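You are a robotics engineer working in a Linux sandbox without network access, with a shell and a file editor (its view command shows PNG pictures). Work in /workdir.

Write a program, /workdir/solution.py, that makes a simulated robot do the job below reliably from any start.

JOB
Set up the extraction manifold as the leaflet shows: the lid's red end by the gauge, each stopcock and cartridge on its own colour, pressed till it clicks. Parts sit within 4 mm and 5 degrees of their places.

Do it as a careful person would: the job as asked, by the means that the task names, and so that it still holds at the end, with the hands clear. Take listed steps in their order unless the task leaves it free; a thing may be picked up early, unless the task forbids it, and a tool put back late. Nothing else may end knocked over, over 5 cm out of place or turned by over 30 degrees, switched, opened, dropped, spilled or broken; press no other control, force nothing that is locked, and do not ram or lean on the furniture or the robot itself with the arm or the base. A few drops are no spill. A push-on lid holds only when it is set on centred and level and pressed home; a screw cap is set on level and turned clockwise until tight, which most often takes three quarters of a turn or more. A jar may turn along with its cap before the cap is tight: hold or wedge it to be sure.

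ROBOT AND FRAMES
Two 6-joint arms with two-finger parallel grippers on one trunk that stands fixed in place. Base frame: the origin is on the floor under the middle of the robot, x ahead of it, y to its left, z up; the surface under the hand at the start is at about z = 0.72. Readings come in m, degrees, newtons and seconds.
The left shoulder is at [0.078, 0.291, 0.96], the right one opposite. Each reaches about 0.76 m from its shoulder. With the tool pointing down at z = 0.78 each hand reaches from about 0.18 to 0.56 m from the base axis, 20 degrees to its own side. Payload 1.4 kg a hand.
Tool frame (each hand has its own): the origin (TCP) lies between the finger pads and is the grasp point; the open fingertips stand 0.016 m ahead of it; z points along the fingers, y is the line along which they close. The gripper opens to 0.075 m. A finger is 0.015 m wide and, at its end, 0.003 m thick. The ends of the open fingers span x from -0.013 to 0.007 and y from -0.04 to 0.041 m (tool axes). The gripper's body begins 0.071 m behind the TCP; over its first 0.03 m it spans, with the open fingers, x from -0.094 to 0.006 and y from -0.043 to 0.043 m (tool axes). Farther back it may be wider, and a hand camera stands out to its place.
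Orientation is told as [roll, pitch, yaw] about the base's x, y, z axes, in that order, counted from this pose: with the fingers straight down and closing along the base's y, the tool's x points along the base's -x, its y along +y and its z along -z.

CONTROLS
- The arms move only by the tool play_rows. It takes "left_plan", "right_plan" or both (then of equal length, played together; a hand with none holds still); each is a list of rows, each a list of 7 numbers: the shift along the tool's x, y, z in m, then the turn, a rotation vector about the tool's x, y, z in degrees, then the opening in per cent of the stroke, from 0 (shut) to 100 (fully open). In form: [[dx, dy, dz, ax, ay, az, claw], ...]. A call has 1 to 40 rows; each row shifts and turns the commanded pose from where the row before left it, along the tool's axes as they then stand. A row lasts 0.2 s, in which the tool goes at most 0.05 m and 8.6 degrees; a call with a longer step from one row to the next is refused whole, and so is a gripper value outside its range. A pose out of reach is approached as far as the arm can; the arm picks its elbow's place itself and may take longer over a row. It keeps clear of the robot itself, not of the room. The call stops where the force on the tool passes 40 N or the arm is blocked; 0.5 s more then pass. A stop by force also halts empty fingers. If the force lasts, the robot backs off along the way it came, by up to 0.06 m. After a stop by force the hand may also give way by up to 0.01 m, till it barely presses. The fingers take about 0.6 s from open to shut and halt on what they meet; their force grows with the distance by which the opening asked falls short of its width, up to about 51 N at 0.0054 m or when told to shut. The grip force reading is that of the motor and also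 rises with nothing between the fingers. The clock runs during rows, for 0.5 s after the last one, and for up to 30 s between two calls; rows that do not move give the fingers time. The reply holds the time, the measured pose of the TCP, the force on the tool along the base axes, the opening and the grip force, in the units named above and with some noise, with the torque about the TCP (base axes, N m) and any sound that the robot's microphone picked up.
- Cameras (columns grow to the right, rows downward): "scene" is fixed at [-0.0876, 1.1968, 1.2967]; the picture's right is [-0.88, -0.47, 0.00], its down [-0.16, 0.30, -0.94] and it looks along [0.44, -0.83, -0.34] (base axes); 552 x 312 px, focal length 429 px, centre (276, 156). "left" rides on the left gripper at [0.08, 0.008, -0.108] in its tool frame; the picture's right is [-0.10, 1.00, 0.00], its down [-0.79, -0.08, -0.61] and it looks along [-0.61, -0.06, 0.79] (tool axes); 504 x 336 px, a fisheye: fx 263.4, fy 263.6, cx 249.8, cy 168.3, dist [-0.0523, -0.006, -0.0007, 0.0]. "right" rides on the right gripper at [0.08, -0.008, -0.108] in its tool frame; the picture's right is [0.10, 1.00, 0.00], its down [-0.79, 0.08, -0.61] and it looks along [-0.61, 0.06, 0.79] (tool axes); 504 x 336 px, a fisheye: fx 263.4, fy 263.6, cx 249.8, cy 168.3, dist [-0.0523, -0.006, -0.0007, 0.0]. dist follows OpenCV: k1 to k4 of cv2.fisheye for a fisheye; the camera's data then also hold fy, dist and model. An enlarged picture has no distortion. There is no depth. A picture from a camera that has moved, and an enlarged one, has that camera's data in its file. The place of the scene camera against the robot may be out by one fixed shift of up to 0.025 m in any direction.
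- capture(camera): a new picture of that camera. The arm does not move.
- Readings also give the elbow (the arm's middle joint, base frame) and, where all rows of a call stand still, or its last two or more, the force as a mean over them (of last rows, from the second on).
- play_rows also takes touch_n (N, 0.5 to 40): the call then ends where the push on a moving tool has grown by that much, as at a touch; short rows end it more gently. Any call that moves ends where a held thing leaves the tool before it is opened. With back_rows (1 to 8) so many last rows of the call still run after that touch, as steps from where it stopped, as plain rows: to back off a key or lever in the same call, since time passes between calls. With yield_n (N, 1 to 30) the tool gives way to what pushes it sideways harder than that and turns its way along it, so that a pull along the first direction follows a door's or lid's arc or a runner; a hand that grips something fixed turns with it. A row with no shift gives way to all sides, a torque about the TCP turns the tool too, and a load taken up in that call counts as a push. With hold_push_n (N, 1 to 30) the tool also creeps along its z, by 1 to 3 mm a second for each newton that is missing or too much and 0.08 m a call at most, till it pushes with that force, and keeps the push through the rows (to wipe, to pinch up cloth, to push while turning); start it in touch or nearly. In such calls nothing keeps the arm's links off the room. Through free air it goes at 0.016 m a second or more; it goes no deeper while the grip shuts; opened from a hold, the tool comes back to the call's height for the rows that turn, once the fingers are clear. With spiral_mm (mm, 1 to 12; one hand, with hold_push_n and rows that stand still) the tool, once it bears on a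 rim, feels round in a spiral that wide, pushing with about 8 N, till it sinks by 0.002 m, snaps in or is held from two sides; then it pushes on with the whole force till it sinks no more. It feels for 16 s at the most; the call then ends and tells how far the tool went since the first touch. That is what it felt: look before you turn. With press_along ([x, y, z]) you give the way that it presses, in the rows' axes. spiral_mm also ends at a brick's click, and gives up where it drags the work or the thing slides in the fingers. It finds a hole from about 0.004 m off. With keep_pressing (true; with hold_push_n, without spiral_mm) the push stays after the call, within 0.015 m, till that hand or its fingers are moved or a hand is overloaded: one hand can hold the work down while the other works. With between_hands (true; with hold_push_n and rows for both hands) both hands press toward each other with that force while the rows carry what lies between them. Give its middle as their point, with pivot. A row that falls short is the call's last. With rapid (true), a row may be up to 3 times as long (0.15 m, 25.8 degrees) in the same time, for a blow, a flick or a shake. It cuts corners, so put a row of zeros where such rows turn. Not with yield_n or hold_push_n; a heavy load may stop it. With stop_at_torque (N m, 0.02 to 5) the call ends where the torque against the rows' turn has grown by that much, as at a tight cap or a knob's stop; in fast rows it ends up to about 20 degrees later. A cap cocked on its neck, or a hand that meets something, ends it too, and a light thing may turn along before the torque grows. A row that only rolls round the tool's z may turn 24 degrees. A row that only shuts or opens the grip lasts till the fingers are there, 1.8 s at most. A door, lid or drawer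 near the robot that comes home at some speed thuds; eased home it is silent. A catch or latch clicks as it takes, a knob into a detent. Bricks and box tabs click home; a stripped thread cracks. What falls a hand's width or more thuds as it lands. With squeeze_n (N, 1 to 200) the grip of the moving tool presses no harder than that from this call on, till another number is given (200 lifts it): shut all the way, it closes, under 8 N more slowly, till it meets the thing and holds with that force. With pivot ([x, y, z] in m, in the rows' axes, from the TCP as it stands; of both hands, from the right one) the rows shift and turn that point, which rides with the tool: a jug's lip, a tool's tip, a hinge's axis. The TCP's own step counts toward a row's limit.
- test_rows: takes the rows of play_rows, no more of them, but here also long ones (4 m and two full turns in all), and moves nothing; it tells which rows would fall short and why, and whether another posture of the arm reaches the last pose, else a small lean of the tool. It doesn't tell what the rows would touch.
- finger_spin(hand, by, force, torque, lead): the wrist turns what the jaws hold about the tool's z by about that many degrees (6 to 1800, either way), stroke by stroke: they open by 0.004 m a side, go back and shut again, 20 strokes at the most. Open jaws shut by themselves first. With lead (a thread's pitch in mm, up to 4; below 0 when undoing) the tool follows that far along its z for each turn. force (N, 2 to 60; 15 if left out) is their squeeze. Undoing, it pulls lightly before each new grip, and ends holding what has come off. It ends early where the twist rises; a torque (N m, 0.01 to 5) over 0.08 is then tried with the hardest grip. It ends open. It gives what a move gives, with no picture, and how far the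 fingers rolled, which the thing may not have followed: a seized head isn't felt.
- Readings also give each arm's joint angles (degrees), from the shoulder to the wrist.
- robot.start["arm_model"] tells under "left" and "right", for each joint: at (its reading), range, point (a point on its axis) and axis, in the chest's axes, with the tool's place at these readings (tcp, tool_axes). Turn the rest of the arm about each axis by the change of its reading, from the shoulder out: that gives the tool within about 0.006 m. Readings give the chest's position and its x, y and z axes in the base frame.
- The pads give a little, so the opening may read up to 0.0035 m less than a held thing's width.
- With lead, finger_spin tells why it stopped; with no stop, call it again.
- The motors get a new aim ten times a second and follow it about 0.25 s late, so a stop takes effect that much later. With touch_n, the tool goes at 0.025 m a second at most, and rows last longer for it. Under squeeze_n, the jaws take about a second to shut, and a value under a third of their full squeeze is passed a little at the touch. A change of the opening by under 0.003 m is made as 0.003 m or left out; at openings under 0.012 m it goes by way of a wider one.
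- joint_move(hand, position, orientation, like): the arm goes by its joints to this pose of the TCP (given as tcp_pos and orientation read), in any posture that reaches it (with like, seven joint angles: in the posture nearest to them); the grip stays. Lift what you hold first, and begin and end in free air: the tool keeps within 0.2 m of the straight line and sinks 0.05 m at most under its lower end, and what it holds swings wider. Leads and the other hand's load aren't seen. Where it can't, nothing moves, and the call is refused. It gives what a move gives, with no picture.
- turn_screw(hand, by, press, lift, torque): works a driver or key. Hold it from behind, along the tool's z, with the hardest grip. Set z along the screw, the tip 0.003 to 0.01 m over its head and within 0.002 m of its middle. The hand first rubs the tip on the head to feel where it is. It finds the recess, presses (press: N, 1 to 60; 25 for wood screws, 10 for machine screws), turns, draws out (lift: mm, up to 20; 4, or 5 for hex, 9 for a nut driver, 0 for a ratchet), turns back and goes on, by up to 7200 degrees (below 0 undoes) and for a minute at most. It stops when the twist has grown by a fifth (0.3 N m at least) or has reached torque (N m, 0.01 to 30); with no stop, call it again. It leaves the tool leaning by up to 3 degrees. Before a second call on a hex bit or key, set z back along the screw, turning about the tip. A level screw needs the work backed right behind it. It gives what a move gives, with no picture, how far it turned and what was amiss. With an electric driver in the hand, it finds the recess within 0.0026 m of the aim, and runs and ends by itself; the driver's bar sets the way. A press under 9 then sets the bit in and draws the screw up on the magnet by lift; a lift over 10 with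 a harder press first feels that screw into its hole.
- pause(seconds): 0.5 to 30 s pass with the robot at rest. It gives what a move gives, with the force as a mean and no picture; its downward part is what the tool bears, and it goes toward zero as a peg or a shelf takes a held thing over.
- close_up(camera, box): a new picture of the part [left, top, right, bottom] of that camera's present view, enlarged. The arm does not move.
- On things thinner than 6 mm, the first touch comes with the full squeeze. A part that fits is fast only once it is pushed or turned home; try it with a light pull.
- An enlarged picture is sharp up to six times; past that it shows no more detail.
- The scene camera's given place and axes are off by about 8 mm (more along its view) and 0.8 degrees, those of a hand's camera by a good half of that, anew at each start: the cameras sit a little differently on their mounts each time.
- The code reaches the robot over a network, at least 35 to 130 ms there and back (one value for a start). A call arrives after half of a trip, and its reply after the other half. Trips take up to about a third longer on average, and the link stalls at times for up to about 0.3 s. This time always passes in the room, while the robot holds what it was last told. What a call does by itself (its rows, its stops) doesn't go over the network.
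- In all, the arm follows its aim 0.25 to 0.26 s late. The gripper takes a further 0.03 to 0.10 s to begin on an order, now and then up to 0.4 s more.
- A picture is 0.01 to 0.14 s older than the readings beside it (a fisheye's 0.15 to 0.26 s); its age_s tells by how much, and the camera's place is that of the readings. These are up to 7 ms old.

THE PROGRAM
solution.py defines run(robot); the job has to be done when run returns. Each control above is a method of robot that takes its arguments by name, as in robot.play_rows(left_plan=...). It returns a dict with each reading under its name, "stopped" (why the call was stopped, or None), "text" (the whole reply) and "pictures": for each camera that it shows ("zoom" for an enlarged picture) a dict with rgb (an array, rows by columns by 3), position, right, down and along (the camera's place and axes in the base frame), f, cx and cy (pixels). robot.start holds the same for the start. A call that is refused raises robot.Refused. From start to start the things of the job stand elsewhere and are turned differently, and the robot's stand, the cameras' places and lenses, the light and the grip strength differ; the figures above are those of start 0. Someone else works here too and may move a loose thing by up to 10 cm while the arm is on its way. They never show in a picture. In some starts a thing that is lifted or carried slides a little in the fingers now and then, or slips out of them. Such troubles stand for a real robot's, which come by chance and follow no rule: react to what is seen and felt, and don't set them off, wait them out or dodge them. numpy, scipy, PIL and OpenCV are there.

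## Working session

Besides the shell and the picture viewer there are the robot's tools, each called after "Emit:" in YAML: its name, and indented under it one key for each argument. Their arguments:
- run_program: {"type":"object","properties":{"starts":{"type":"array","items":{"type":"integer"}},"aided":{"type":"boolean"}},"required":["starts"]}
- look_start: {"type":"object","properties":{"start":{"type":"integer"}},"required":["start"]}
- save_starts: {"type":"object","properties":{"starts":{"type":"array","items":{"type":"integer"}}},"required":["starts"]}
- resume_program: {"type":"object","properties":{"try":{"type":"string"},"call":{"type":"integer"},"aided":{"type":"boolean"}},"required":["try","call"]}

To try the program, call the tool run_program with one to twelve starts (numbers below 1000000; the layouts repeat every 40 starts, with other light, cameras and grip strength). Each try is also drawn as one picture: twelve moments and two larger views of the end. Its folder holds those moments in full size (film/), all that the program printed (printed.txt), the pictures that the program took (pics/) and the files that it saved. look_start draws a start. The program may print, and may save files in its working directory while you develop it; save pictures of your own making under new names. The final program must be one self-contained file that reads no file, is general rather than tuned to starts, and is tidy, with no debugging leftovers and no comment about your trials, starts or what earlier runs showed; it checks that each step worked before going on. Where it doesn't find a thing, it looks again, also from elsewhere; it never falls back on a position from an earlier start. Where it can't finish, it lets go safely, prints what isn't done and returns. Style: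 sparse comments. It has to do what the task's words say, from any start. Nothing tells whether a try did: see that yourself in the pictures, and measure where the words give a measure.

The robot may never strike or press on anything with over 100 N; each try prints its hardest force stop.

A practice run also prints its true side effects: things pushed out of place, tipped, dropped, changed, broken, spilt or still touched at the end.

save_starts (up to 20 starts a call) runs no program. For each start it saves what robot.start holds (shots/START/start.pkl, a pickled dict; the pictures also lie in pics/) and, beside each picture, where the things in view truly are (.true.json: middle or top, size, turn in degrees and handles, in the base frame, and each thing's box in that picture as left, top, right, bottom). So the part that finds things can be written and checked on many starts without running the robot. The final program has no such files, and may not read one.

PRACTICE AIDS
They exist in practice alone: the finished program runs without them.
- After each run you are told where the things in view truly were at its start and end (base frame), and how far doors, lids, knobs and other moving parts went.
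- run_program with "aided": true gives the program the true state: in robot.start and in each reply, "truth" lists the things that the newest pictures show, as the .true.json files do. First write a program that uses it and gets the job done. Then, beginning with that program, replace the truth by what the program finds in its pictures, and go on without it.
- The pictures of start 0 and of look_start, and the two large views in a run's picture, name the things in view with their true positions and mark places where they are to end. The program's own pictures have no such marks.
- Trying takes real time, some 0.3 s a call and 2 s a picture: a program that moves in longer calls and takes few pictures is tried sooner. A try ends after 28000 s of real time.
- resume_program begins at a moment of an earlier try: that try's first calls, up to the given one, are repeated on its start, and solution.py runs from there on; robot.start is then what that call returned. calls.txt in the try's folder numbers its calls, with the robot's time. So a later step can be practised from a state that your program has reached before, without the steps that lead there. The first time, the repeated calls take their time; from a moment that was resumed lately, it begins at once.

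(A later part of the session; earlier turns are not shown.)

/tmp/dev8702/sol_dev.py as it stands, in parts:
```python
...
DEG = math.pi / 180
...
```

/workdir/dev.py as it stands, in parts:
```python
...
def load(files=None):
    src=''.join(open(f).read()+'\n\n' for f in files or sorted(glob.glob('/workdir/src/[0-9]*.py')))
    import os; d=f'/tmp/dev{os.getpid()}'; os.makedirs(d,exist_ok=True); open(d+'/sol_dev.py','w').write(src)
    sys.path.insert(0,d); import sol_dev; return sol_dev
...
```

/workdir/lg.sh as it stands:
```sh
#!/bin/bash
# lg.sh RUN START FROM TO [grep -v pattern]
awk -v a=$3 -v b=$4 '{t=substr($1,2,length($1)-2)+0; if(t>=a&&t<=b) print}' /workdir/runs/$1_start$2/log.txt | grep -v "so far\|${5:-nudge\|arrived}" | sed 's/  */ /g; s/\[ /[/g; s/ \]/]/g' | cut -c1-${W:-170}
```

Emit:
run_program:
  starts: [5,6,7,8,9,12,13,14,16,17,18,19]

```text
start 5: the program ran to its end; ended at 327 s after 225 calls; force stops 0; side effects: none; picture: runs/019_start5/film.png
truly, at the start (base frame, m): vacuum tank middle [0.471, 0.17, 0.779], turned -10.0 degrees; vial carrier middle [0.605, 0.505, 0.753], turned -78.0 degrees; collection vial middle [0.48, 0.49, 0.773], turned -108.0 degrees; collection vial middle [0.468, 0.452, 0.773], turned -108.0 degrees; collection vial middle [0.455, 0.414, 0.773], turned -108.0 degrees; collection vial middle [0.443, 0.376, 0.773], turned -108.0 degrees; collection vial middle [0.43, 0.338, 0.773], turned -108.0 degrees; collection vial middle [0.418, 0.3, 0.773], turned -108.0 degrees; manifold lid middle [0.62, -0.194, 0.736], turned -71.0 degrees; red stopcock middle [0.326, -0.148, 0.726], turned -16.0 degrees; orange stopcock middle [0.335, 0.048, 0.728], turned 91.0 degrees; yellow stopcock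 middle [0.459, -0.316, 0.728], turned 2.0 degrees; green stopcock middle [0.365, -0.105, 0.749], turned -90.0 degrees; blue stopcock middle [0.295, -0.03, 0.728], turned -149.0 degrees; purple stopcock middle [0.261, -0.192, 0.726], turned 108.0 degrees; red cartridge middle [0.418, -0.087, 0.729], turned -93.0 degrees
truly, at the end (base frame, m): vacuum tank middle [0.471, 0.17, 0.779], turned -9.0 degrees; vial carrier middle [0.484, 0.177, 0.762], turned 171.0 degrees; collection vial middle [0.48, 0.49, 0.773], turned -108.0 degrees; collection vial middle [0.468, 0.452, 0.773], turned -108.0 degrees; collection vial middle [0.455, 0.414, 0.773], turned -108.0 degrees; collection vial middle [0.443, 0.376, 0.773], turned -108.0 degrees; collection vial middle [0.43, 0.338, 0.773], turned -108.0 degrees; collection vial middle [0.418, 0.3, 0.773], turned -108.0 degrees; manifold lid middle [0.482, 0.18, 0.846], turned -9.0 degrees; red stopcock middle [0.326, -0.148, 0.726], turned -16.0 degrees; orange stopcock middle [0.335, 0.048, 0.728], turned 91.0 degrees; yellow stopcock middle [0.459, -0.316, 0.728], turned 2.0 degrees; green stopcock middle [0.365, -0.105, 0.749], turned -90.0 degrees; blue stopcock middle [0.295, -0.03, 0.728], turned -149.0 degrees; purple stopcock middle [0.261, -0.192, 0.726], turned 108.0 degrees; red cartridge middle [0.418, -0.087, 0.729], turned -93.0 degrees
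DONE 327

start 6: the program ran to its end; ended at 408 s after 239 calls; force stops 1, the hardest at 40 N; side effects: none; picture: runs/019_start6/film.png
truly, at the start (base frame, m): vacuum tank middle [0.562, 0.094, 0.779], turned 91.0 degrees; vial carrier middle [0.586, 0.396, 0.753], turned 97.0 degrees; collection vial middle [0.395, 0.442, 0.773], turned -78.0 degrees; collection vial middle [0.404, 0.403, 0.773], turned -78.0 degrees; collection vial middle [0.412, 0.364, 0.773], turned -78.0 degrees; collection vial middle [0.421, 0.325, 0.773], turned -78.0 degrees; collection vial middle [0.429, 0.286, 0.773], turned -78.0 degrees; collection vial middle [0.437, 0.246, 0.773], turned -78.0 degrees; manifold lid middle [0.659, -0.206, 0.736], turned -99.0 degrees; red stopcock middle [0.356, -0.187, 0.728], turned -43.0 degrees; orange stopcock middle [0.367, 0.038, 0.726], turned -68.0 degrees; yellow stopcock middle [0.356, -0.311, 0.728], turned 110.0 degrees; green stopcock middle [0.415, -0.155, 0.749], turned -90.0 degrees; blue stopcock middle [0.415, -0.115, 0.749], turned -90.0 degrees; purple stopcock middle [0.405, -0.303, 0.726], turned 86.0 degrees; red cartridge middle [0.52, -0.12, 0.763], turned -87.0 degrees
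truly, at the end (base frame, m): vacuum tank middle [0.562, 0.094, 0.779], turned 91.0 degrees; vial carrier middle [0.552, 0.105, 0.805], turned 91.0 degrees; collection vial middle [0.395, 0.442, 0.773], turned -78.0 degrees; collection vial middle [0.404, 0.403, 0.773], turned -78.0 degrees; collection vial middle [0.412, 0.364, 0.773], turned -78.0 degrees; collection vial middle [0.421, 0.325, 0.773], turned -78.0 degrees; collection vial middle [0.429, 0.286, 0.773], turned -78.0 degrees; collection vial middle [0.437, 0.246, 0.773], turned -78.0 degrees; manifold lid middle [0.659, -0.206, 0.736], turned -99.0 degrees; red stopcock middle [0.356, -0.187, 0.728], turned -43.0 degrees; orange stopcock middle [0.367, 0.038, 0.726], turned -68.0 degrees; yellow stopcock middle [0.356, -0.311, 0.728], turned 110.0 degrees; green stopcock middle [0.415, -0.155, 0.749], turned -90.0 degrees; blue stopcock middle [0.415, -0.115, 0.749], turned -90.0 degrees; purple stopcock middle [0.405, -0.303, 0.726], turned 86.0 degrees; red cartridge middle [0.52, -0.12, 0.763], turned -87.0 degrees
EXC Failed('not in place: carrier') after [408] STUCK the carrier is nowhere to be seen

start 7: the program ran to its end; ended at 309 s after 213 calls; force stops 0; side effects: none; picture: runs/019_start7/film.png
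truly, at the start (base frame, m): vacuum tank middle [0.448, 0.201, 0.779], turned 1.0 degrees; vial carrier middle [0.564, 0.427, 0.753], turned -96.0 degrees; collection vial middle [0.426, 0.541, 0.773], turned -92.0 degrees; collection vial middle [0.424, 0.501, 0.773], turned -92.0 degrees; collection vial middle [0.423, 0.462, 0.773], turned -92.0 degrees; collection vial middle [0.421, 0.422, 0.773], turned -92.0 degrees; collection vial middle [0.419, 0.382, 0.773], turned -92.0 degrees; collection vial middle [0.417, 0.342, 0.773], turned -92.0 degrees; manifold lid middle [0.652, -0.129, 0.736], turned -155.0 degrees; red stopcock middle [0.294, -0.15, 0.728], turned -27.0 degrees; orange stopcock middle [0.403, 0.041, 0.726], turned -46.0 degrees; yellow stopcock middle [0.336, -0.248, 0.726], turned -126.0 degrees; green stopcock middle [0.365, -0.105, 0.749], turned -90.0 degrees; blue stopcock middle [0.505, 0.046, 0.728], turned 44.0 degrees; purple stopcock middle [0.365, -0.185, 0.749], turned -90.0 degrees; red cartridge middle [0.48, -0.052, 0.763], turned -90.0 degrees
truly, at the end (base frame, m): vacuum tank middle [0.448, 0.201, 0.779], turned 1.0 degrees; vial carrier middle [0.459, 0.214, 0.762], turned -179.0 degrees; collection vial middle [0.426, 0.541, 0.773], turned -92.0 degrees; collection vial middle [0.424, 0.501, 0.773], turned -92.0 degrees; collection vial middle [0.423, 0.462, 0.773], turned -92.0 degrees; collection vial middle [0.421, 0.422, 0.773], turned -92.0 degrees; collection vial middle [0.419, 0.382, 0.773], turned -92.0 degrees; collection vial middle [0.417, 0.342, 0.773], turned -92.0 degrees; manifold lid middle [0.457, 0.214, 0.846], turned 1.0 degrees; red stopcock middle [0.294, -0.15, 0.728], turned -27.0 degrees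; orange stopcock middle [0.403, 0.041, 0.726], turned -46.0 degrees; yellow stopcock middle [0.336, -0.248, 0.726], turned -126.0 degrees; green stopcock middle [0.365, -0.105, 0.749], turned -90.0 degrees; blue stopcock middle [0.505, 0.046, 0.728], turned 44.0 degrees; purple stopcock middle [0.365, -0.185, 0.749], turned -90.0 degrees; red cartridge middle [0.48, -0.052, 0.763], turned -90.0 degrees
DONE 309

start 8: the program ran to its end; ended at 620 s after 458 calls; force stops 15, the hardest at 40 N; side effects: spe lid is still touched; picture: runs/019_start8/film.png
truly, at the start (base frame, m): vacuum tank middle [0.597, -0.048, 0.779], turned 94.0 degrees; vial carrier middle [0.56, 0.324, 0.753], turned 16.0 degrees; collection vial middle [0.376, 0.308, 0.773], turned -89.0 degrees; collection vial middle [0.377, 0.268, 0.773], turned -89.0 degrees; collection vial middle [0.378, 0.228, 0.773], turned -89.0 degrees; collection vial middle [0.378, 0.188, 0.773], turned -89.0 degrees; collection vial middle [0.379, 0.148, 0.773], turned -89.0 degrees; collection vial middle [0.379, 0.108, 0.773], turned -89.0 degrees; manifold lid middle [0.7, -0.388, 0.736], turned -85.0 degrees; red stopcock middle [0.368, -0.349, 0.728], turned -34.0 degrees; orange stopcock middle [0.383, -0.158, 0.728], turned -61.0 degrees; yellow stopcock middle [0.415, -0.425, 0.749], turned -90.0 degrees; green stopcock middle [0.372, -0.309, 0.728], turned -48.0 degrees; blue stopcock middle [0.345, -0.263, 0.728], turned 74.0 degrees; purple stopcock middle [0.363, -0.47, 0.726], turned 35.0 degrees; red cartridge middle [0.516, -0.273, 0.763], turned -96.0 degrees
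truly, at the end (base frame, m): vacuum tank middle [0.595, -0.048, 0.779], turned 95.0 degrees; vial carrier middle [0.585, -0.04, 0.762], turned -85.0 degrees; collection vial middle [0.376, 0.308, 0.773], turned -89.0 degrees; collection vial middle [0.377, 0.268, 0.773], turned -89.0 degrees; collection vial middle [0.378, 0.228, 0.773], turned -89.0 degrees; collection vial middle [0.378, 0.188, 0.773], turned -89.0 degrees; collection vial middle [0.379, 0.148, 0.773], turned -89.0 degrees; collection vial middle [0.379, 0.108, 0.773], turned -89.0 degrees; manifold lid middle [0.605, -0.039, 0.879], turned 85.0 degrees; red stopcock middle [0.368, -0.349, 0.728], turned -34.0 degrees; orange stopcock middle [0.383, -0.158, 0.728], turned -61.0 degrees; yellow stopcock middle [0.415, -0.425, 0.749], turned -90.0 degrees; green stopcock middle [0.372, -0.309, 0.728], turned -48.0 degrees; blue stopcock middle [0.345, -0.263, 0.728], turned 74.0 degrees; purple stopcock middle [0.363, -0.47, 0.726], turned 35.0 degrees; red cartridge middle [0.516, -0.273, 0.763], turned -96.0 degrees
EXC TimeoutError('limit') after [618] fit55 sight tank q0.57 0.61/70 [12.03 -0.62  5.16] [ 0.08 -0.07 -0.53]

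start 9: the program ran to its end; ended at 339 s after 223 calls; force stops 0; side effects: none; picture: runs/019_start9/film.png
truly, at the start (base frame, m): vacuum tank middle [0.507, -0.055, 0.779], turned -90.0 degrees; vial carrier middle [0.556, 0.214, 0.753], turned -81.0 degrees; collection vial middle [0.312, 0.306, 0.773], turned -93.0 degrees; collection vial middle [0.309, 0.266, 0.773], turned -93.0 degrees; collection vial middle [0.307, 0.226, 0.773], turned -93.0 degrees; collection vial middle [0.305, 0.186, 0.773], turned -93.0 degrees; collection vial middle [0.303, 0.146, 0.773], turned -93.0 degrees; collection vial middle [0.3, 0.106, 0.773], turned -93.0 degrees; manifold lid middle [0.683, -0.378, 0.736], turned 90.0 degrees; red stopcock middle [0.335, -0.328, 0.726], turned -3.0 degrees; orange stopcock middle [0.346, -0.071, 0.726], turned 66.0 degrees; yellow stopcock middle [0.393, -0.516, 0.728], turned -86.0 degrees; green stopcock middle [0.403, -0.308, 0.726], turned 151.0 degrees; blue stopcock middle [0.408, -0.159, 0.726], turned 48.0 degrees; purple stopcock middle [0.365, -0.385, 0.749], turned -90.0 degrees; red cartridge middle [0.517, -0.307, 0.729], turned -15.0 degrees
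truly, at the end (base frame, m): vacuum tank middle [0.506, -0.053, 0.779], turned -89.0 degrees; vial carrier middle [0.518, -0.065, 0.762], turned -90.0 degrees; collection vial middle [0.312, 0.306, 0.773], turned -93.0 degrees; collection vial middle [0.309, 0.266, 0.773], turned -93.0 degrees; collection vial middle [0.307, 0.226, 0.773], turned -93.0 degrees; collection vial middle [0.305, 0.186, 0.773], turned -93.0 degrees; collection vial middle [0.303, 0.146, 0.773], turned -93.0 degrees; collection vial middle [0.3, 0.106, 0.773], turned -93.0 degrees; manifold lid middle [0.518, -0.064, 0.846], turned -89.0 degrees; red stopcock middle [0.335, -0.328, 0.726], turned -3.0 degrees; orange stopcock middle [0.346, -0.071, 0.726], turned 66.0 degrees; yellow stopcock middle [0.393, -0.516, 0.728], turned -86.0 degrees; green stopcock middle [0.403, -0.308, 0.726], turned 151.0 degrees; blue stopcock middle [0.408, -0.159, 0.726], turned 48.0 degrees; purple stopcock middle [0.365, -0.385, 0.749], turned -90.0 degrees; red cartridge middle [0.517, -0.307, 0.729], turned -15.0 degrees
DONE 339

start 12: the program ran to its end; ended at 240 s after 169 calls; force stops 0; side effects: none; picture: runs/019_start12/film.png
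truly, at the start (base frame, m): vacuum tank middle [0.493, 0.111, 0.779], turned -91.0 degrees; vial carrier middle [0.485, 0.432, 0.753], turned 128.0 degrees; collection vial middle [0.342, 0.399, 0.773], turned -97.0 degrees; collection vial middle [0.337, 0.36, 0.773], turned -97.0 degrees; collection vial middle [0.331, 0.32, 0.773], turned -97.0 degrees; collection vial middle [0.326, 0.28, 0.773], turned -97.0 degrees; collection vial middle [0.321, 0.241, 0.773], turned -97.0 degrees; collection vial middle [0.316, 0.201, 0.773], turned -97.0 degrees; manifold lid middle [0.584, -0.218, 0.736], turned -119.0 degrees; red stopcock middle [0.245, -0.256, 0.728], turned 21.0 degrees; orange stopcock middle [0.278, -0.033, 0.728], turned -56.0 degrees; yellow stopcock middle [0.348, -0.316, 0.726], turned -158.0 degrees; green stopcock middle [0.307, -0.192, 0.749], turned -88.0 degrees; blue stopcock middle [0.343, -0.037, 0.726], turned 41.0 degrees; purple stopcock middle [0.311, -0.272, 0.749], turned -88.0 degrees; red cartridge middle [0.365, -0.199, 0.728], turned -173.0 degrees
truly, at the end (base frame, m): vacuum tank middle [0.493, 0.111, 0.779], turned -91.0 degrees; vial carrier middle [0.503, 0.102, 0.762], turned 88.0 degrees; collection vial middle [0.342, 0.399, 0.773], turned -97.0 degrees; collection vial middle [0.337, 0.36, 0.773], turned -97.0 degrees; collection vial middle [0.331, 0.32, 0.773], turned -97.0 degrees; collection vial middle [0.326, 0.28, 0.773], turned -97.0 degrees; collection vial middle [0.321, 0.241, 0.773], turned -97.0 degrees; collection vial middle [0.316, 0.201, 0.773], turned -97.0 degrees; manifold lid middle [0.505, 0.102, 0.846], turned -91.0 degrees; red stopcock middle [0.245, -0.256, 0.728], turned 21.0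 degrees; orange stopcock middle [0.278, -0.033, 0.728], turned -56.0 degrees; yellow stopcock middle [0.348, -0.316, 0.726], turned -158.0 degrees; green stopcock middle [0.307, -0.192, 0.749], turned -88.0 degrees; blue stopcock middle [0.343, -0.037, 0.726], turned 41.0 degrees; purple stopcock middle [0.311, -0.272, 0.749], turned -88.0 degrees; red cartridge middle [0.365, -0.199, 0.728], turned -173.0 degrees
DONE 240

start 13: the program ran to its end; ended at 332 s after 228 calls; force stops 0; side effects: none; picture: runs/019_start13/film.png
truly, at the start (base frame, m): vacuum tank middle [0.594, 0.034, 0.779], turned -110.0 degrees; vial carrier middle [0.51, 0.358, 0.753], turned -109.0 degrees; collection vial middle [0.366, 0.353, 0.773], turned -88.0 degrees; collection vial middle [0.367, 0.313, 0.773], turned -88.0 degrees; collection vial middle [0.369, 0.273, 0.773], turned -88.0 degrees; collection vial middle [0.37, 0.233, 0.773], turned -88.0 degrees; collection vial middle [0.372, 0.193, 0.773], turned -88.0 degrees; collection vial middle [0.374, 0.153, 0.773], turned -88.0 degrees; manifold lid middle [0.665, -0.308, 0.736], turned -99.0 degrees; red stopcock middle [0.351, -0.232, 0.726], turned -109.0 degrees; orange stopcock middle [0.443, -0.017, 0.728], turned -31.0 degrees; yellow stopcock middle [0.402, -0.404, 0.728], turned -108.0 degrees; green stopcock middle [0.366, -0.13, 0.728], turned 179.0 degrees; blue stopcock middle [0.415, -0.165, 0.749], turned -90.0 degrees; purple stopcock middle [0.341, -0.366, 0.728], turned 27.0 degrees; red cartridge middle [0.513, -0.185, 0.763], turned -90.0 degrees
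truly, at the end (base frame, m): vacuum tank middle [0.594, 0.034, 0.779], turned -110.0 degrees; vial carrier middle [0.603, 0.022, 0.762], turned -110.0 degrees; collection vial middle [0.366, 0.353, 0.773], turned -88.0 degrees; collection vial middle [0.367, 0.313, 0.773], turned -88.0 degrees; collection vial middle [0.369, 0.273, 0.773], turned -88.0 degrees; collection vial middle [0.37, 0.233, 0.773], turned -88.0 degrees; collection vial middle [0.372, 0.193, 0.773], turned -88.0 degrees; collection vial middle [0.374, 0.153, 0.773], turned -88.0 degrees; manifold lid middle [0.602, 0.022, 0.846], turned -110.0 degrees; red stopcock middle [0.351, -0.232, 0.726], turned -109.0 degrees; orange stopcock middle [0.443, -0.017, 0.728], turned -31.0 degrees; yellow stopcock middle [0.402, -0.404, 0.728], turned -108.0 degrees; green stopcock middle [0.366, -0.13, 0.728], turned 179.0 degrees; blue stopcock middle [0.415, -0.165, 0.749], turned -90.0 degrees; purple stopcock middle [0.341, -0.366, 0.728], turned 27.0 degrees; red cartridge middle [0.513, -0.185, 0.763], turned -90.0 degrees
DONE 332

start 14: the program ran to its end; ended at 622 s after 492 calls; force stops 0; side effects: none; picture: runs/019_start14/film.png
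truly, at the start (base frame, m): vacuum tank middle [0.592, 0.119, 0.779], turned -91.0 degrees; vial carrier middle [0.526, 0.398, 0.753], turned -96.0 degrees; collection vial middle [0.379, 0.348, 0.773], turned -76.0 degrees; collection vial middle [0.389, 0.309, 0.773], turned -76.0 degrees; collection vial middle [0.398, 0.27, 0.773], turned -76.0 degrees; collection vial middle [0.408, 0.232, 0.773], turned -76.0 degrees; collection vial middle [0.418, 0.193, 0.773], turned -76.0 degrees; collection vial middle [0.428, 0.154, 0.773], turned -76.0 degrees; manifold lid middle [0.742, -0.217, 0.736], turned -114.0 degrees; red stopcock middle [0.37, -0.22, 0.728], turned 16.0 degrees; orange stopcock middle [0.37, 0.089, 0.728], turned 154.0 degrees; yellow stopcock middle [0.444, -0.346, 0.728], turned -86.0 degrees; green stopcock middle [0.367, -0.058, 0.728], turned -157.0 degrees; blue stopcock middle [0.345, 0.017, 0.728], turned 141.0 degrees; purple stopcock middle [0.455, -0.198, 0.726], turned 12.0 degrees; red cartridge middle [0.549, -0.201, 0.763], turned -75.0 degrees
truly, at the end (base frame, m): vacuum tank middle [0.592, 0.119, 0.779], turned -91.0 degrees; vial carrier middle [0.537, 0.344, 0.753], turned 152.0 degrees; collection vial middle [0.379, 0.348, 0.773], turned -76.0 degrees; collection vial middle [0.389, 0.309, 0.773], turned -76.0 degrees; collection vial middle [0.398, 0.27, 0.773], turned -76.0 degrees; collection vial middle [0.408, 0.232, 0.773], turned -76.0 degrees; collection vial middle [0.418, 0.193, 0.773], turned -76.0 degrees; collection vial middle [0.428, 0.154, 0.773], turned -76.0 degrees; manifold lid middle [0.742, -0.217, 0.736], turned -114.0 degrees; red stopcock middle [0.37, -0.22, 0.728], turned 16.0 degrees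; orange stopcock middle [0.37, 0.089, 0.728], turned 154.0 degrees; yellow stopcock middle [0.444, -0.346, 0.728], turned -86.0 degrees; green stopcock middle [0.367, -0.058, 0.728], turned -157.0 degrees; blue stopcock middle [0.345, 0.017, 0.728], turned 141.0 degrees; purple stopcock middle [0.455, -0.198, 0.726], turned 12.0 degrees; red cartridge middle [0.549, -0.201, 0.763], turned -75.0 degrees
EXC TimeoutError('limit') after [620] fit76 spot carrier q0.85 [-0.26  2.3  -0.67] [ 0.01 -0.07  0.13]

start 16: the program ran to its end; ended at 295 s after 203 calls; force stops 0; side effects: none; picture: runs/019_start16/film.png
truly, at the start (base frame, m): vacuum tank middle [0.466, 0.281, 0.779], turned 176.0 degrees; vial carrier middle [0.587, 0.564, 0.753], turned -96.0 degrees; collection vial middle [0.45, 0.626, 0.773], turned -126.0 degrees; collection vial middle [0.426, 0.594, 0.773], turned -126.0 degrees; collection vial middle [0.403, 0.561, 0.773], turned -126.0 degrees; collection vial middle [0.38, 0.529, 0.773], turned -126.0 degrees; collection vial middle [0.356, 0.496, 0.773], turned -126.0 degrees; collection vial middle [0.333, 0.464, 0.773], turned -126.0 degrees; manifold lid middle [0.67, -0.015, 0.736], turned -81.0 degrees; red stopcock middle [0.318, -0.012, 0.728], turned 147.0 degrees; orange stopcock middle [0.413, 0.032, 0.728], turned -79.0 degrees; yellow stopcock middle [0.384, -0.177, 0.728], turned 87.0 degrees; green stopcock middle [0.407, -0.025, 0.726], turned -9.0 degrees; blue stopcock middle [0.321, 0.143, 0.726], turned 156.0 degrees; purple stopcock middle [0.29, -0.082, 0.726], turned 13.0 degrees; red cartridge middle [0.429, -0.019, 0.728], turned 6.0 degrees
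truly, at the end (base frame, m): vacuum tank middle [0.466, 0.281, 0.779], turned 176.0 degrees; vial carrier middle [0.457, 0.272, 0.762], turned 177.0 degrees; collection vial middle [0.45, 0.626, 0.773], turned -126.0 degrees; collection vial middle [0.426, 0.594, 0.773], turned -126.0 degrees; collection vial middle [0.403, 0.561, 0.773], turned -126.0 degrees; collection vial middle [0.38, 0.529, 0.773], turned -126.0 degrees; collection vial middle [0.356, 0.496, 0.773], turned -126.0 degrees; collection vial middle [0.333, 0.464, 0.773], turned -126.0 degrees; manifold lid middle [0.457, 0.272, 0.846], turned 176.0 degrees; red stopcock middle [0.318, -0.012, 0.728], turned 147.0 degrees; orange stopcock middle [0.413, 0.032, 0.728], turned -79.0 degrees; yellow stopcock middle [0.384, -0.177, 0.728], turned 87.0 degrees; green stopcock middle [0.407, -0.025, 0.726], turned -9.0 degrees; blue stopcock middle [0.321, 0.143, 0.726], turned 156.0 degrees; purple stopcock middle [0.29, -0.082, 0.726], turned 13.0 degrees; red cartridge middle [0.429, -0.019, 0.728], turned 6.0 degrees
DONE 295

start 17: the program ran to its end; ended at 310 s after 208 calls; force stops 0; side effects: none; picture: runs/019_start17/film.png
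truly, at the start (base frame, m): vacuum tank middle [0.533, 0.082, 0.779], turned -82.0 degrees; vial carrier middle [0.505, 0.376, 0.753], turned -112.0 degrees; collection vial middle [0.259, 0.389, 0.773], turned -62.0 degrees; collection vial middle [0.278, 0.353, 0.773], turned -62.0 degrees; collection vial middle [0.297, 0.318, 0.773], turned -62.0 degrees; collection vial middle [0.316, 0.283, 0.773], turned -62.0 degrees; collection vial middle [0.335, 0.248, 0.773], turned -62.0 degrees; collection vial middle [0.354, 0.212, 0.773], turned -62.0 degrees; manifold lid middle [0.586, -0.228, 0.736], turned -89.0 degrees; red stopcock middle [0.25, -0.197, 0.726], turned -87.0 degrees; orange stopcock middle [0.276, -0.016, 0.728], turned -173.0 degrees; yellow stopcock middle [0.257, -0.307, 0.728], turned -115.0 degrees; green stopcock middle [0.261, -0.137, 0.728], turned -120.0 degrees; blue stopcock middle [0.315, -0.115, 0.749], turned -90.0 degrees; purple stopcock middle [0.257, -0.25, 0.726], turned 49.0 degrees; red cartridge middle [0.448, -0.154, 0.729], turned -97.0 degrees
truly, at the end (base frame, m): vacuum tank middle [0.533, 0.082, 0.779], turned -82.0 degrees; vial carrier middle [0.545, 0.073, 0.762], turned 98.0 degrees; collection vial middle [0.259, 0.389, 0.773], turned -62.0 degrees; collection vial middle [0.278, 0.353, 0.773], turned -62.0 degrees; collection vial middle [0.297, 0.318, 0.773], turned -62.0 degrees; collection vial middle [0.316, 0.283, 0.773], turned -62.0 degrees; collection vial middle [0.335, 0.248, 0.773], turned -62.0 degrees; collection vial middle [0.354, 0.212, 0.773], turned -62.0 degrees; manifold lid middle [0.546, 0.075, 0.846], turned -82.0 degrees; red stopcock middle [0.25, -0.197, 0.726], turned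 -87.0 degrees; orange stopcock middle [0.276, -0.016, 0.728], turned -173.0 degrees; yellow stopcock middle [0.257, -0.307, 0.728], turned -115.0 degrees; green stopcock middle [0.261, -0.137, 0.728], turned -120.0 degrees; blue stopcock middle [0.315, -0.115, 0.749], turned -90.0 degrees; purple stopcock middle [0.257, -0.25, 0.726], turned 49.0 degrees; orange cartridge middle [0.411, -0.322, 0.729], turned 179.0 degrees
DONE 310

start 18: the program ran to its end; ended at 301 s after 203 calls; force stops 0; side effects: none; picture: runs/019_start18/film.png
truly, at the start (base frame, m): vacuum tank middle [0.453, 0.259, 0.779], turned 13.0 degrees; vial carrier middle [0.559, 0.584, 0.753], turned -80.0 degrees; collection vial middle [0.378, 0.648, 0.773], turned -68.0 degrees; collection vial middle [0.393, 0.611, 0.773], turned -68.0 degrees; collection vial middle [0.408, 0.574, 0.773], turned -68.0 degrees; collection vial middle [0.423, 0.537, 0.773], turned -68.0 degrees; collection vial middle [0.438, 0.5, 0.773], turned -68.0 degrees; collection vial middle [0.453, 0.463, 0.773], turned -68.0 degrees; manifold lid middle [0.687, -0.018, 0.736], turned -116.0 degrees; red stopcock middle [0.322, -0.02, 0.726], turned 39.0 degrees; orange stopcock middle [0.315, 0.13, 0.728], turned 177.0 degrees; yellow stopcock middle [0.302, -0.103, 0.728], turned 179.0 degrees; green stopcock middle [0.298, 0.035, 0.728], turned -173.0 degrees; blue stopcock middle [0.365, 0.035, 0.749], turned -90.0 degrees; purple stopcock middle [0.391, -0.212, 0.726], turned 162.0 degrees; red cartridge middle [0.522, -0.006, 0.728], turned 9.0 degrees
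truly, at the end (base frame, m): vacuum tank middle [0.453, 0.259, 0.779], turned 13.0 degrees; vial carrier middle [0.462, 0.272, 0.762], turned -166.0 degrees; collection vial middle [0.378, 0.648, 0.773], turned -68.0 degrees; collection vial middle [0.393, 0.611, 0.773], turned -68.0 degrees; collection vial middle [0.408, 0.574, 0.773], turned -68.0 degrees; collection vial middle [0.423, 0.537, 0.773], turned -68.0 degrees; collection vial middle [0.438, 0.5, 0.773], turned -68.0 degrees; collection vial middle [0.453, 0.463, 0.773], turned -68.0 degrees; manifold lid middle [0.459, 0.273, 0.846], turned 14.0 degrees; red stopcock middle [0.322, -0.02, 0.726], turned 39.0 degrees; orange stopcock middle [0.315, 0.13, 0.728], turned 177.0 degrees; yellow stopcock middle [0.302, -0.103, 0.728], turned 179.0 degrees; green stopcock middle [0.298, 0.035, 0.728], turned -173.0 degrees; blue stopcock middle [0.365, 0.035, 0.749], turned -90.0 degrees; purple stopcock middle [0.391, -0.212, 0.726], turned 162.0 degrees; red cartridge middle [0.522, -0.006, 0.728], turned 9.0 degrees
DONE 301

start 19: the program ran to its end; ended at 375 s after 266 calls; force stops 1, the hardest at 40 N; side effects: none; picture: runs/019_start19/film.png
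truly, at the start (base frame, m): vacuum tank middle [0.56, 0.138, 0.779], turned 76.0 degrees; vial carrier middle [0.541, 0.433, 0.753], turned 87.0 degrees; collection vial middle [0.394, 0.379, 0.773], turned -103.0 degrees; collection vial middle [0.385, 0.34, 0.773], turned -103.0 degrees; collection vial middle [0.377, 0.301, 0.773], turned -103.0 degrees; collection vial middle [0.368, 0.262, 0.773], turned -103.0 degrees; collection vial middle [0.359, 0.223, 0.773], turned -103.0 degrees; collection vial middle [0.35, 0.184, 0.773], turned -103.0 degrees; manifold lid middle [0.586, -0.192, 0.736], turned -86.0 degrees; red stopcock middle [0.313, -0.198, 0.728], turned -164.0 degrees; orange stopcock middle [0.39, 0.111, 0.728], turned 150.0 degrees; yellow stopcock middle [0.411, -0.354, 0.728], turned 133.0 degrees; green stopcock middle [0.36, -0.077, 0.726], turned 6.0 degrees; blue stopcock middle [0.295, 0.012, 0.728], turned -161.0 degrees; purple stopcock middle [0.396, -0.139, 0.749], turned -84.0 degrees; red cartridge middle [0.481, -0.124, 0.763], turned -88.0 degrees
truly, at the end (base frame, m): vacuum tank middle [0.56, 0.138, 0.779], turned 76.0 degrees; vial carrier middle [0.553, 0.15, 0.762], turned 76.0 degrees; collection vial middle [0.394, 0.379, 0.773], turned -103.0 degrees; collection vial middle [0.385, 0.34, 0.773], turned -103.0 degrees; collection vial middle [0.377, 0.301, 0.773], turned -103.0 degrees; collection vial middle [0.368, 0.262, 0.773], turned -103.0 degrees; collection vial middle [0.359, 0.223, 0.773], turned -103.0 degrees; collection vial middle [0.35, 0.184, 0.773], turned -103.0 degrees; manifold lid middle [0.553, 0.151, 0.846], turned 76.0 degrees; red stopcock middle [0.313, -0.198, 0.728], turned -164.0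 degrees; orange stopcock middle [0.39, 0.111, 0.728], turned 150.0 degrees; yellow stopcock middle [0.411, -0.354, 0.728], turned 133.0 degrees; green stopcock middle [0.36, -0.077, 0.726], turned 6.0 degrees; blue stopcock middle [0.295, 0.012, 0.728], turned -161.0 degrees; purple stopcock middle [0.396, -0.139, 0.749], turned -84.0 degrees; red cartridge middle [0.481, -0.124, 0.763], turned -88.0 degrees
DONE 375
```

```bash
cd /workdir; for s in 5 6 7 8 9 12 13 14 16 17 18 19; do echo "S$s: $(grep -E 'LIDTEST|OFFSET|WENT|TROUBLE|tilting.*|STUCK' runs/019_start$s/log.txt | awk '/tilting/{n++; if(n%5==0) printf "T "; next} /WENT/{printf "IN "; next} /OFFSET/{printf "OFF "; next} /LIDTEST/{gsub(/[][]/," "); printf "(%.0f %.0f z%.1f %.1f r%.1f %.1f) ",$3,$4,$7,$10,$11,$12; next} {sub(/ \[[^]]*\]$/,""); printf "<%s> ",$0}' | sed 's/TROUBLE //g; s/the //g' | cut -c1-520)"; done
```

```text
S5: <[40] STUCK carrier can't be reached> <[40] STUCK carrier can't be reached> T IN T IN <[120] STUCK lid can't be reached> <[120] STUCK lid can't be reached> T (8 7 z0.1 0.0 r0.2 -0.3) IN OFF (3 3 z3.9 3.9 r0.4 1.4) OFF (4 4 z3.8 4.0 r-1.0 -0.5) T (4 6 z3.8 3.9 r0.1 1.2) T (3 4 z-0.3 -0.6 r0.8 -0.6) IN 
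S6: T IN T IN <[121] carrier is not where it was> <[147] STUCK carrier can't be reached> <[147] STUCK carrier can't be reached> <[147] STUCK carrier can't be reached> <[156] carrier is not where it was> <[281] STUCK carrier is nowhere to be seen> <[408] STUCK carrier is nowhere to be seen> 
S7: T IN T IN T (5 6 z4.9 4.9 r0.1 2.0) T (6 5 z0.3 0.3 r-0.1 0.0) IN OFF (3 2 z6.9 7.0 r0.3 0.0) OFF (3 3 z7.1 7.2 r-0.4 -1.0) T (4 6 z1.3 1.3 r-0.0 -0.1) IN 
S8: T IN T IN <[140] STUCK lid can't be reached> <[140] STUCK lid can't be reached> <[140] STUCK lid can't be reached> T (13 21 z12.2 11.8 r-13.7 -4.0) T (1 15 z14.8 15.0 r-4.4 -1.2) <[298] hand is far from its aim> T (9 8 z3.9 3.4 r-4.0 0.0) T (6 1 z8.4 8.5 r-4.1 0.2) T (20 22 z42.7 42.9 r-11.4 1.1) <[410] lid did not go in> T (12 21 z8.0 9.4 r-13.9 -3.7) T (5 2 z11.5 11.7 r-7.1 2.1) T (4 4 z17.4 17.4 r3.5 -0.8) <[533] lid did not go in> T (9 7 z3.3 2.8 r-3.2 -0.7) IN 
S9: T IN T IN <[125] STUCK lid can't be reached> <[125] STUCK lid can't be reached> <[125] STUCK lid can't be reached> T (4 9 z3.0 3.0 r-1.6 -0.3) T (7 5 z5.9 5.9 r-0.8 0.8) T (4 3 z2.7 2.6 r-0.4 -1.0) IN OFF (22 22 z6.3 6.8 r-2.5 0.8) OFF (2 4 z3.0 3.4 r-2.5 -1.1) T (5 2 z2.3 1.8 r-0.4 -1.4) IN 
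S12: T IN T IN T (3 2 z1.1 1.1 r0.6 0.0) IN OFF (22 23 z7.2 7.2 r-0.6 1.8) OFF (1 2 z5.6 5.6 r-1.0 1.2) T (3 0 z2.4 2.3 r0.2 -1.2) IN 
S13: T IN T IN <[152] STUCK lid can't be reached> <[155] STUCK lid can't be reached> <[155] STUCK lid can't be reached> T (7 27 z7.7 8.0 r11.1 -0.7) T (7 8 z1.2 1.4 r2.2 -0.4) IN OFF (18 21 z6.4 6.4 r-1.4 0.7) OFF (2 3 z4.3 4.2 r-1.7 -0.7) T (3 4 z1.8 1.6 r0.3 -0.7) IN 
S14: 
S16: T IN T IN <[115] STUCK lid can't be reached> <[119] STUCK lid can't be reached> <[119] STUCK lid can't be reached> T (5 5 z0.7 0.6 r-0.3 0.8) IN OFF (1 2 z8.6 8.5 r-0.7 2.0) OFF (1 3 z8.6 8.6 r-0.4 0.9) T (5 5 z0.6 0.6 r-0.3 0.9) IN 
S17: T IN T IN T (5 3 z2.3 2.3 r-0.8 0.4) IN OFF (5 1 z5.4 5.4 r0.2 2.2) OFF (2 1 z5.2 5.2 r-1.3 0.3) T (8 6 z1.2 1.3 r0.1 0.2) IN 
S18: T IN T IN <[117] STUCK lid can't be reached> <[117] STUCK lid can't be reached> T (6 6 z1.3 1.2 r0.3 -1.1) IN OFF (3 2 z8.6 8.5 r0.2 -1.0) OFF (4 3 z5.7 5.6 r-1.4 -1.4) T (7 12 z5.3 5.3 r-0.2 0.5) T (6 5 z1.1 1.0 r0.4 -1.2) IN 
S19: <[54] carrier is not where it was> T IN T IN T (8 5 z3.7 3.5 r-2.1 0.4) T (9 5 z1.5 1.5 r-0.4 0.0) IN OFF (10 5 z8.3 8.2 r-2.3 0.6) OFF (5 0 z7.3 7.2 r-2.9 0.7) T (10 20 z6.6 6.7 r-3.1 -0.0) T (15 2 z-0.6 -0.3 r-0.2 -0.3) IN 
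```

```bash
cd /workdir; ./lg.sh 019 6 100 260 'nudge|arrived|anchored|watch|aimed|travel' | cut -c1-130 | tail -42
```

```text
[207] arrived [-0.12 -0.03 -0.15 -0.19 0.15 0.2]
[207] watch left -0.2921
[207] travel left 12 [16.24 10.15 108.47 63.11 93.43 111.36]
[211] arrived [0.04 0.01 -0.08 0.02 0.06 0.]
[211] fit17 search carrier q0.29 0.35/148 0.26/264 [54.38 85.28 -1.85] [-0. 0.01 -26.25]
[211] watch right -0.9578
[211] travel right 30 [16.01 51.52 50.83 66.43 103.26 -97.94]
[218] arrived [0.02 0.61 -0.71 0.18 0.27 0.12]
[218] watch right -0.3796
[218] travel right 6 [34.08 54.86 51.75 73.29 119.68 -96.08]
[220] arrived [0.39 0.13 0.37 0.33 -0.27 0.14]
[220] watch right -0.2469
[220] travel right 15 [5.21 51.11 46.51 79.75 86.92 -33.95]
[224] arrived [-0.31 0.02 -0.18 -0.06 -0.21 -0.28]
[224] fit18 search carrier q0.41 0.45/286 0.50/323 0.30/305 [110.68 -277.18 2.74] [2.28 4.06 -5.51]
[224] watch right -0.2265
[224] travel right 13 [15.28 34.32 77.53 81.06 92.42 -100.92]
[228] arrived [-0.14 0.17 -0.2 0.38 -0.13 -0.01]
[228] watch left -0.2443
[228] travel left 10 [33.99 39.72 92.1 30.97 48.2 103.24]
[232] arrived [-0.01 -0.08 0.04 0.07 0.15 -0.16]
[232] watch right -0.2824
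[232] travel right 15 [11.43 -2.41 122.19 56.66 88.18 -12.75]
[236] arrived [-0.05 -0.17 0.03 0.05 -0.17 -0.19]
[236] watch left -1.028
[236] travel left 32 [-13.74 45.61 64.86 50.7 103.64 -114.18]
[244] arrived [-0.1 0.25 -0.23 0.34 -0.1 0.08]
[244] watch left -0.1832
[244] travel left 11 [-19.74 42.04 64.15 62.69 95.05 -57.89]
[247] arrived [0.14 -0.08 -0.35 -0.22 -0.26 -0.03]
[247] watch left -0.2845
[247] travel left 14 [9.46 48.75 75.32 50.59 133.95 -110.34]
[250] arrived [0.12 0.11 0.42 -0.39 -0.28 -0.17]
[250] fit20 search carrier q0.27 0.33/188 0.24/372 [210.55 304.83 -1.93] [-0.01 -0. -11.69]
[250] watch left -0.4305
[250] travel left 10 [-20.44 37.36 75.47 74.18 106.9 -91.03]
[254] arrived [-0.21 -0.38 -0.98 -0.14 -0.08 0.2]
[254] watch left -0.2584
[254] travel left 13 [-40.18 11.71 106.63 58.86 87.92 -35.05]
[257] arrived [0.17 0.13 -0.02 0.18 -0.01 -0.29]
[257] watch left -0.2711
[257] travel left 16 [-26.89 18.11 98.51 63.26 93.93 83.17]
```

```bash
cd /workdir; for s in 5 7 18 19; do echo S$s; awk '/== lid/{f=1} f' runs/019_start$s/log.txt | grep -E 'tilting|LIDTEST|OFFSET|rim' | awk '/OFFSET/{skip=1; next} /LIDTEST/{ if(!skip) print "   =>", $5,$6,$7; skip=0; next} /rim/{next} {gsub(/[][]/," "); n++; if(n%5==1) printf "%s %s:",$3,$4; printf " (%.0f %.0f %.0f|%.0f %.1f %.1f)",$3*$5,$4*$6,$7+9,-$8*$4,$9*$3,$10}'; done; ./lg.sh 019 8 200 300 'nudge|arrived|anchored|watch|aimed' | cut -c1-150 | tail -32
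```

```text
S5
1 1: (-3 -5 11|5 2.4 0.2) (4 -5 9|5 2.2 0.3) (4 -6 9|5 -1.2 -0.2) (5 2 9|4 -1.3 0.1) (5 2 4|-1 -1.4 0.0)   => [ 0.1 -2.06
-1 -1: (-2 -5 9|5 2.1 -0.1) (4 -6 11|5 2.4 -0.3) (18 -7 12|5 -3.7 -0.2) (12 6 6|4 -2.8 0.2) (11 5 5|-0 -2.4 -0.3)   => ] [-11.35 -1.35
-1 1: (-8 -7 9|5 3.1 0.7) (-3 -11 11|5 3.6 -0.9) (2 -7 9|5 -0.3 -0.8) (1 2 6|4 -0.4 -0.3) (1 2 1|-1 -0.1 -0.4)   => [ 0.2 -0.72
S7
-1 -1: (-0 -8 11|5 2.0 0.3) (4 -7 12|5 2.2 0.1) (4 -8 9|6 -0.8 0.1) (7 5 8|4 -1.7 0.4) (6 4 7|-0 -1.6 0.2)   => [-8.01 -0.42 4.92]
1 1: (-2 -6 11|5 2.4 0.3) (3 -6 10|5 2.4 -0.2) (3 -5 8|5 -0.1 0.3) (2 1 7|4 -0.4 0.1) (2 2 1|0 -0.2 0.1)   => [-0.7 -0.84 0.27]
1 -1: (-2 -6 11|5 2.3 0.3) (3 -7 10|5 2.0 -0.4) (3 -8 8|5 -0.3 -0.4) (1 5 3|4 -0.1 -0.3) (2 4 2|0 0.1 -0.1)   => [-0.37 -1.22 1.29]
S18
1 1: (-3 -5 10|5 2.1 -0.1) (3 -3 10|5 2.3 0.0) (2 -4 7|5 -0.3 -0.1) (2 0 7|5 -0.5 -0.5) (2 -0 2|0 -0.7 -0.6)   => [-0.51 -2.98 1.29]
-1 -1: (-2 -7 10|5 2.2 0.0) (4 -8 12|5 3.0 0.5) (3 -9 9|6 -0.3 0.1) (4 7 8|4 -0.5 -0.4) (7 11 8|-2 -0.9 0.3)   => 11.82] [-3.91 -0.2
1 1: (-2 -5 8|5 2.1 -0.6) (2 -5 9|5 2.2 -0.4) (2 -4 8|5 -0.4 -0.2) (2 1 8|5 -0.8 -0.7) (2 1 2|0 -0.6 -0.6)   => [-0.81 -1.57 1.05]
S19
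1 1: (-6 -7 13|5 3.0 -0.1) (3 -7 10|5 2.0 0.4) (4 -6 10|5 0.5 0.6) (3 -1 9|5 0.2 0.6) (3 6 4|-1 -0.5 0.2)   => [-1.01 3.16 3.68]
-1 1: (-3 -7 7|5 2.1 -0.0) (2 -6 8|5 1.8 -0.1) (3 -7 7|5 1.0 -0.5) (2 5 6|4 0.7 -0.5) (3 4 4|-1 -0.5 -0.6)   => [2.1 0.72 1.48]
1 1: (-6 -8 10|5 3.0 0.0) (7 -8 10|5 1.6 0.8) (8 -7 7|5 -0.0 0.4) (6 2 7|4 -0.4 0.3) (3 5 7|-1 -0.2 1.4)   => 19.51] [ 1.08
-1 1: (-4 -9 9|5 2.3 -0.1) (0 -8 9|5 1.8 -0.2) (0 -7 7|5 0.6 -0.4) (-1 3 6|5 0.5 -0.2) (6 -3 4|1 -1.2 0.6)   => [ 4.63 -2.97
[263] nudge [10.33 -5.77] [-2.54 -0.74 -0.01] by [0. 0. -0.56 -0.8 2.54 -0.23]
[264] nudge [6.11 -6.62] [-2.35 0.18 -0.07] by [0. 0. -0.47 0. 2.3 -0.06]
[265] nudge [6.56 -6.45] [-2.26 0.01 -0.14] by [0. 0. -0.68 0. 2.31 0.]
[266] aimed 3 [-2.84 -7.28] [-2.38 2.03 -0.2]
[268] tilting [1 1] [0.98 -7.57 -1.12] [-7.13 0.45 0.15]
[270] SAYS stopped in row 3 (right hand): the force on the tool passed its limit at 40 N (the readings are from after the stop); the commanded pose is
[270] anchored right True [-0.05 -1.9 -0.53 -2.03 -1.28 -0.37]
[270] anchored left True [0.01 -0.18 -0.21 0.17 0.05 0.19]
[270] tilting [1 1] [2.93 -9.55 3.57] [-7.67 -0.14 0.43]
[273] tilting [1 1] [7.09 -3.95 -2.88] [-5.55 -3.24 0.92]
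[275] tilting [1 1] [7.52 3.33 -2.86] [-3.8 -3.3 0.66]
[276] SAYS stopped in row 5 (right hand): the force on the tool passed its limit at 40 N (the readings are from after the stop); the commanded pose is
[276] anchored right True [-0.01 -2.4 -1.91 -2.57 -1.58 -0.18]
[276] anchored left True [0.03 -0.19 -0.2 0.17 0.05 0.18]
[276] tilting [1 1] [3.23 8.82 -13.27] [-1.98 -3.29 0.57]
[280] SAYS stopped in row 2 (right hand): the force on the tool passed its limit at 40 N (the readings are from after the stop); the commanded pose is
[280] anchored right True [0.09 -0.75 -0.09 -1.07 -1.61 -0.16]
[280] anchored left True [0.03 -0.18 -0.21 0.17 0.04 0.19]
[283] SAYS stopped in row 4 (right hand): the force on the tool passed its limit at 40 N (the readings are from after the stop); the commanded pose is
[283] anchored right True [0.03 -0.43 -0.83 -0.77 -1.64 -0.15]
[283] anchored left True [0.03 -0.18 -0.21 0.17 0.04 0.19]
[283] fit23 hold lid q0.72 [-0.2 -1. 0.33] [-3.84 0.5 0.17]
[283] LIDTEST [1.07 14.81] [5.92 -3.81 14.75] [3.88 -3.36 14.99] [-4.42 -1.19 0.75]
[288] fit24 sight lid q0.70 0.70/652 0.71/340 [-0.02 -0.14 0.06] [-0.29 -0.2 -0.11]
[288] fit24 sight tank q0.71 0.67/101 0.93/33 [7.17 3.82 1.84] [0.03 -0.09 0.27]
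[293] SAYS stopped in row 6 (right hand): the force on the tool passed its limit at 40 N (the readings are from after the stop); the commanded pose is
[293] anchored right True [0.02 -0.96 -0.38 -1.37 -1.76 0.13]
[293] anchored left True [0.05 -0.15 -0.22 0.17 0.07 0.18]
[293] rim [-20.52 -4.27 2.14]
[298] TROUBLE the hand is far from its aim [0.54 -0.05 0.86]
[299] seat 10.67 tank -45 0
[299] travel left 15 [25. -22. 112. 75. 90. 0.]
```

```bash
cd /workdir; cat > t85.py <<'E'
from dev import *
def moves(run):
    out=[]
    with open(f'runs/{run}/moves.pkl','rb') as f:
        while True:
            try: out.append(pickle.load(f))
            except EOFError: return out
run,a,b=sys.argv[1],float(sys.argv[2]),float(sys.argv[3])
for m in moves(run):
    if a<=m['t']<=b: print(f"{m['t']:.0f}",m['side'][0],m.get('who'),(m['motor']/DEG).round(),'lag',((m['aims'][-1]-m['motor'])/DEG).round(1) if 'aims' in m else '',np.round(m['force']),(m['stopped'] or '')[:30])
E
python3 t85.py 019_start8 240 277 | cut -c1-150 | tail -16;  ./lg.sh 019 8 140 240 'nudge|arrived|anchored|watch|aimed|travel' | cut -c1-130 | grep -E 'leg|seat|shov'; echo; ./lg.sh 019 6 60 147 'nudge|arrived|anchored|watch|aimed|travel' | cut -c1-140 | tail -24
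```

```text
251 r press [ 20.  57.  49.  43.  55. -66.] lag [-0.5  2.5  2.2  6.8  2.4  0.9] [8. 4. 9.] 
253 r follow [ 20.  56.  47.  46.  55. -66.] lag [-0.1 -2.6 -3.4 -0.8 -0.7 -0.1] [-4. -0. -7.] 
255 r follow [ 20.  68.  19.  67.  54. -67.] lag [-0.1  3.7 -7.3 10.6 -0.4  0.3] [-2.  1.  1.] 
257 r follow [ 20.  72.  17.  68.  55. -60.] lag [ 0.3  0.2 -6.1  3.2  1.6  5.9] [-1. -2. -0.] 
259 r press [ 20.  69.  25.  63.  56. -60.] lag [  0.2   6.9 -12.4   9.4   3.3   5.1] [-30. -12.   0.] 
260 r follow [ 20.  70.  23.  64.  55. -60.] lag [  0.1   2.2 -10.    4.   -0.2   0.9] [-3. -3.  2.] stopped in row 2 (right hand):
263 r follow [ 21.  69.  22.  68.  57. -66.] lag [  0.1  -1.6 -10.7   6.5   2.1  -1.7] [-12.  -3.  -9.] 
264 r nudge [ 21.  70.  20.  68.  57. -66.] lag [-0.  -2.  -1.4 -3.5  2.2 -1.4] [-10.  -4.  -3.] 
265 r nudge [ 21.  71.  18.  69.  57. -66.] lag [-0.  -3.6  0.4 -5.1  2.4 -1.2] [-0. -1. -3.] 
266 r nudge [ 21.  70.  19.  67.  58. -66.] lag [ 0.  -2.6 -3.5 -2.6  1.9 -0.9] [-0. -1. -4.] 
267 r follow [ 21.  69.  23.  64.  57. -66.] lag [ 0.1  1.9 -5.9 -0.1 -0.3 -0.7] [5. 1. 1.] 
268 r press [ 21.  68.  25.  64.  57. -67.] lag [  0.1   6.  -13.1   9.3   2.   -1. ] [-35. -13.  -2.] 
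270 r press [ 21.  69.  23.  65.  57. -67.] lag [  2.6   5.3 -11.9   5.5  -2.8   1.1] [-17.  -7.   0.] stopped in row 3 (right hand):
273 r press [ 20.  69.  24.  64.  53. -67.] lag [  1.4   5.7 -12.8   5.7  -2.2   0.9] [-33. -15.  -1.] 
275 r press [ 20.  69.  23.  66.  53. -66.] lag [ 2.   0.6 -1.2  5.6 -0.2  2. ] [-8. -7. -1.] 
276 r press [ 20.  69.  24.  65.  52. -66.] lag [  1.2   7.6 -12.1  13.    1.    1.5] [-23.  -7.  -2.] stopped in row 5 (right hand):
[162] shoved [-0.94 0.34 0.] 0.065 [-67.34 21.78 -4.73]
[178] leg right 7.931 tilt 30 [-7.02 -1.8 37.69] w0.028 to tank [0.58 -0.09 0.84]
[192] seat 0.1309 tank -75 0
[207] leg right 2.289 tilt 40 [-8.41 1.52 36.9] w0.028 to tank [0.57 -0.04 0.83]
[221] seat 0.4972 tank 0 0

[133] watch right -1.097
[133] travel right 6 [31.02 56.19 42.39 59.67 87.55 -108.75]
[136] arrived [-0.23 0.26 -0.33 0.03 0.03 0.13]
[136] watch left -0.0004502
[136] watch right -0.2185
[136] travel right 6 [38.38 38.09 73.95 49.04 101.14 -73.76]
[138] arrived [0.15 0.29 -0.45 0.46 -0. -0.26]
[138] fit10 search carrier q0.37 0.32/212 0.35/232 0.42/401 [8.76 53.75 -1.79] [0.09 -0.66 2.62]
[138] watch left -0.6346
[138] travel left 8 [-16.11 63.02 33.63 81.25 59.86 110.5]
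[141] arrived [-0.34 -0.47 0.97 -0.61 0.3 -0.43]
[141] watch left -0.2291
[141] travel left 11 [-20.71 48.13 62.01 72.45 58.07 38.94]
[144] arrived [0.14 0.23 -0.32 0.44 0.29 0.23]
[144] watch left -0.4178
[144] travel left 9 [1.51 41.74 63.34 67.33 79.23 111.38]
[147] arrived [-0.13 0.44 -0.39 0.25 -0.03 -0.32]
[147] fit11 search carrier q0.50 0.44/74 0.57/151 0.49/169 [0.23 -14.08 3.54] [0.07 -0.69 -3.84]
[147] STUCK the carrier can't be reached
[147] == carrier 0 2.6
[147] STUCK the carrier can't be reached
[147] == carrier 4 3.38
[147] STUCK the carrier can't be reached
[147] travel right 14 [25. -22. 112. 75. 90. 0.]
```

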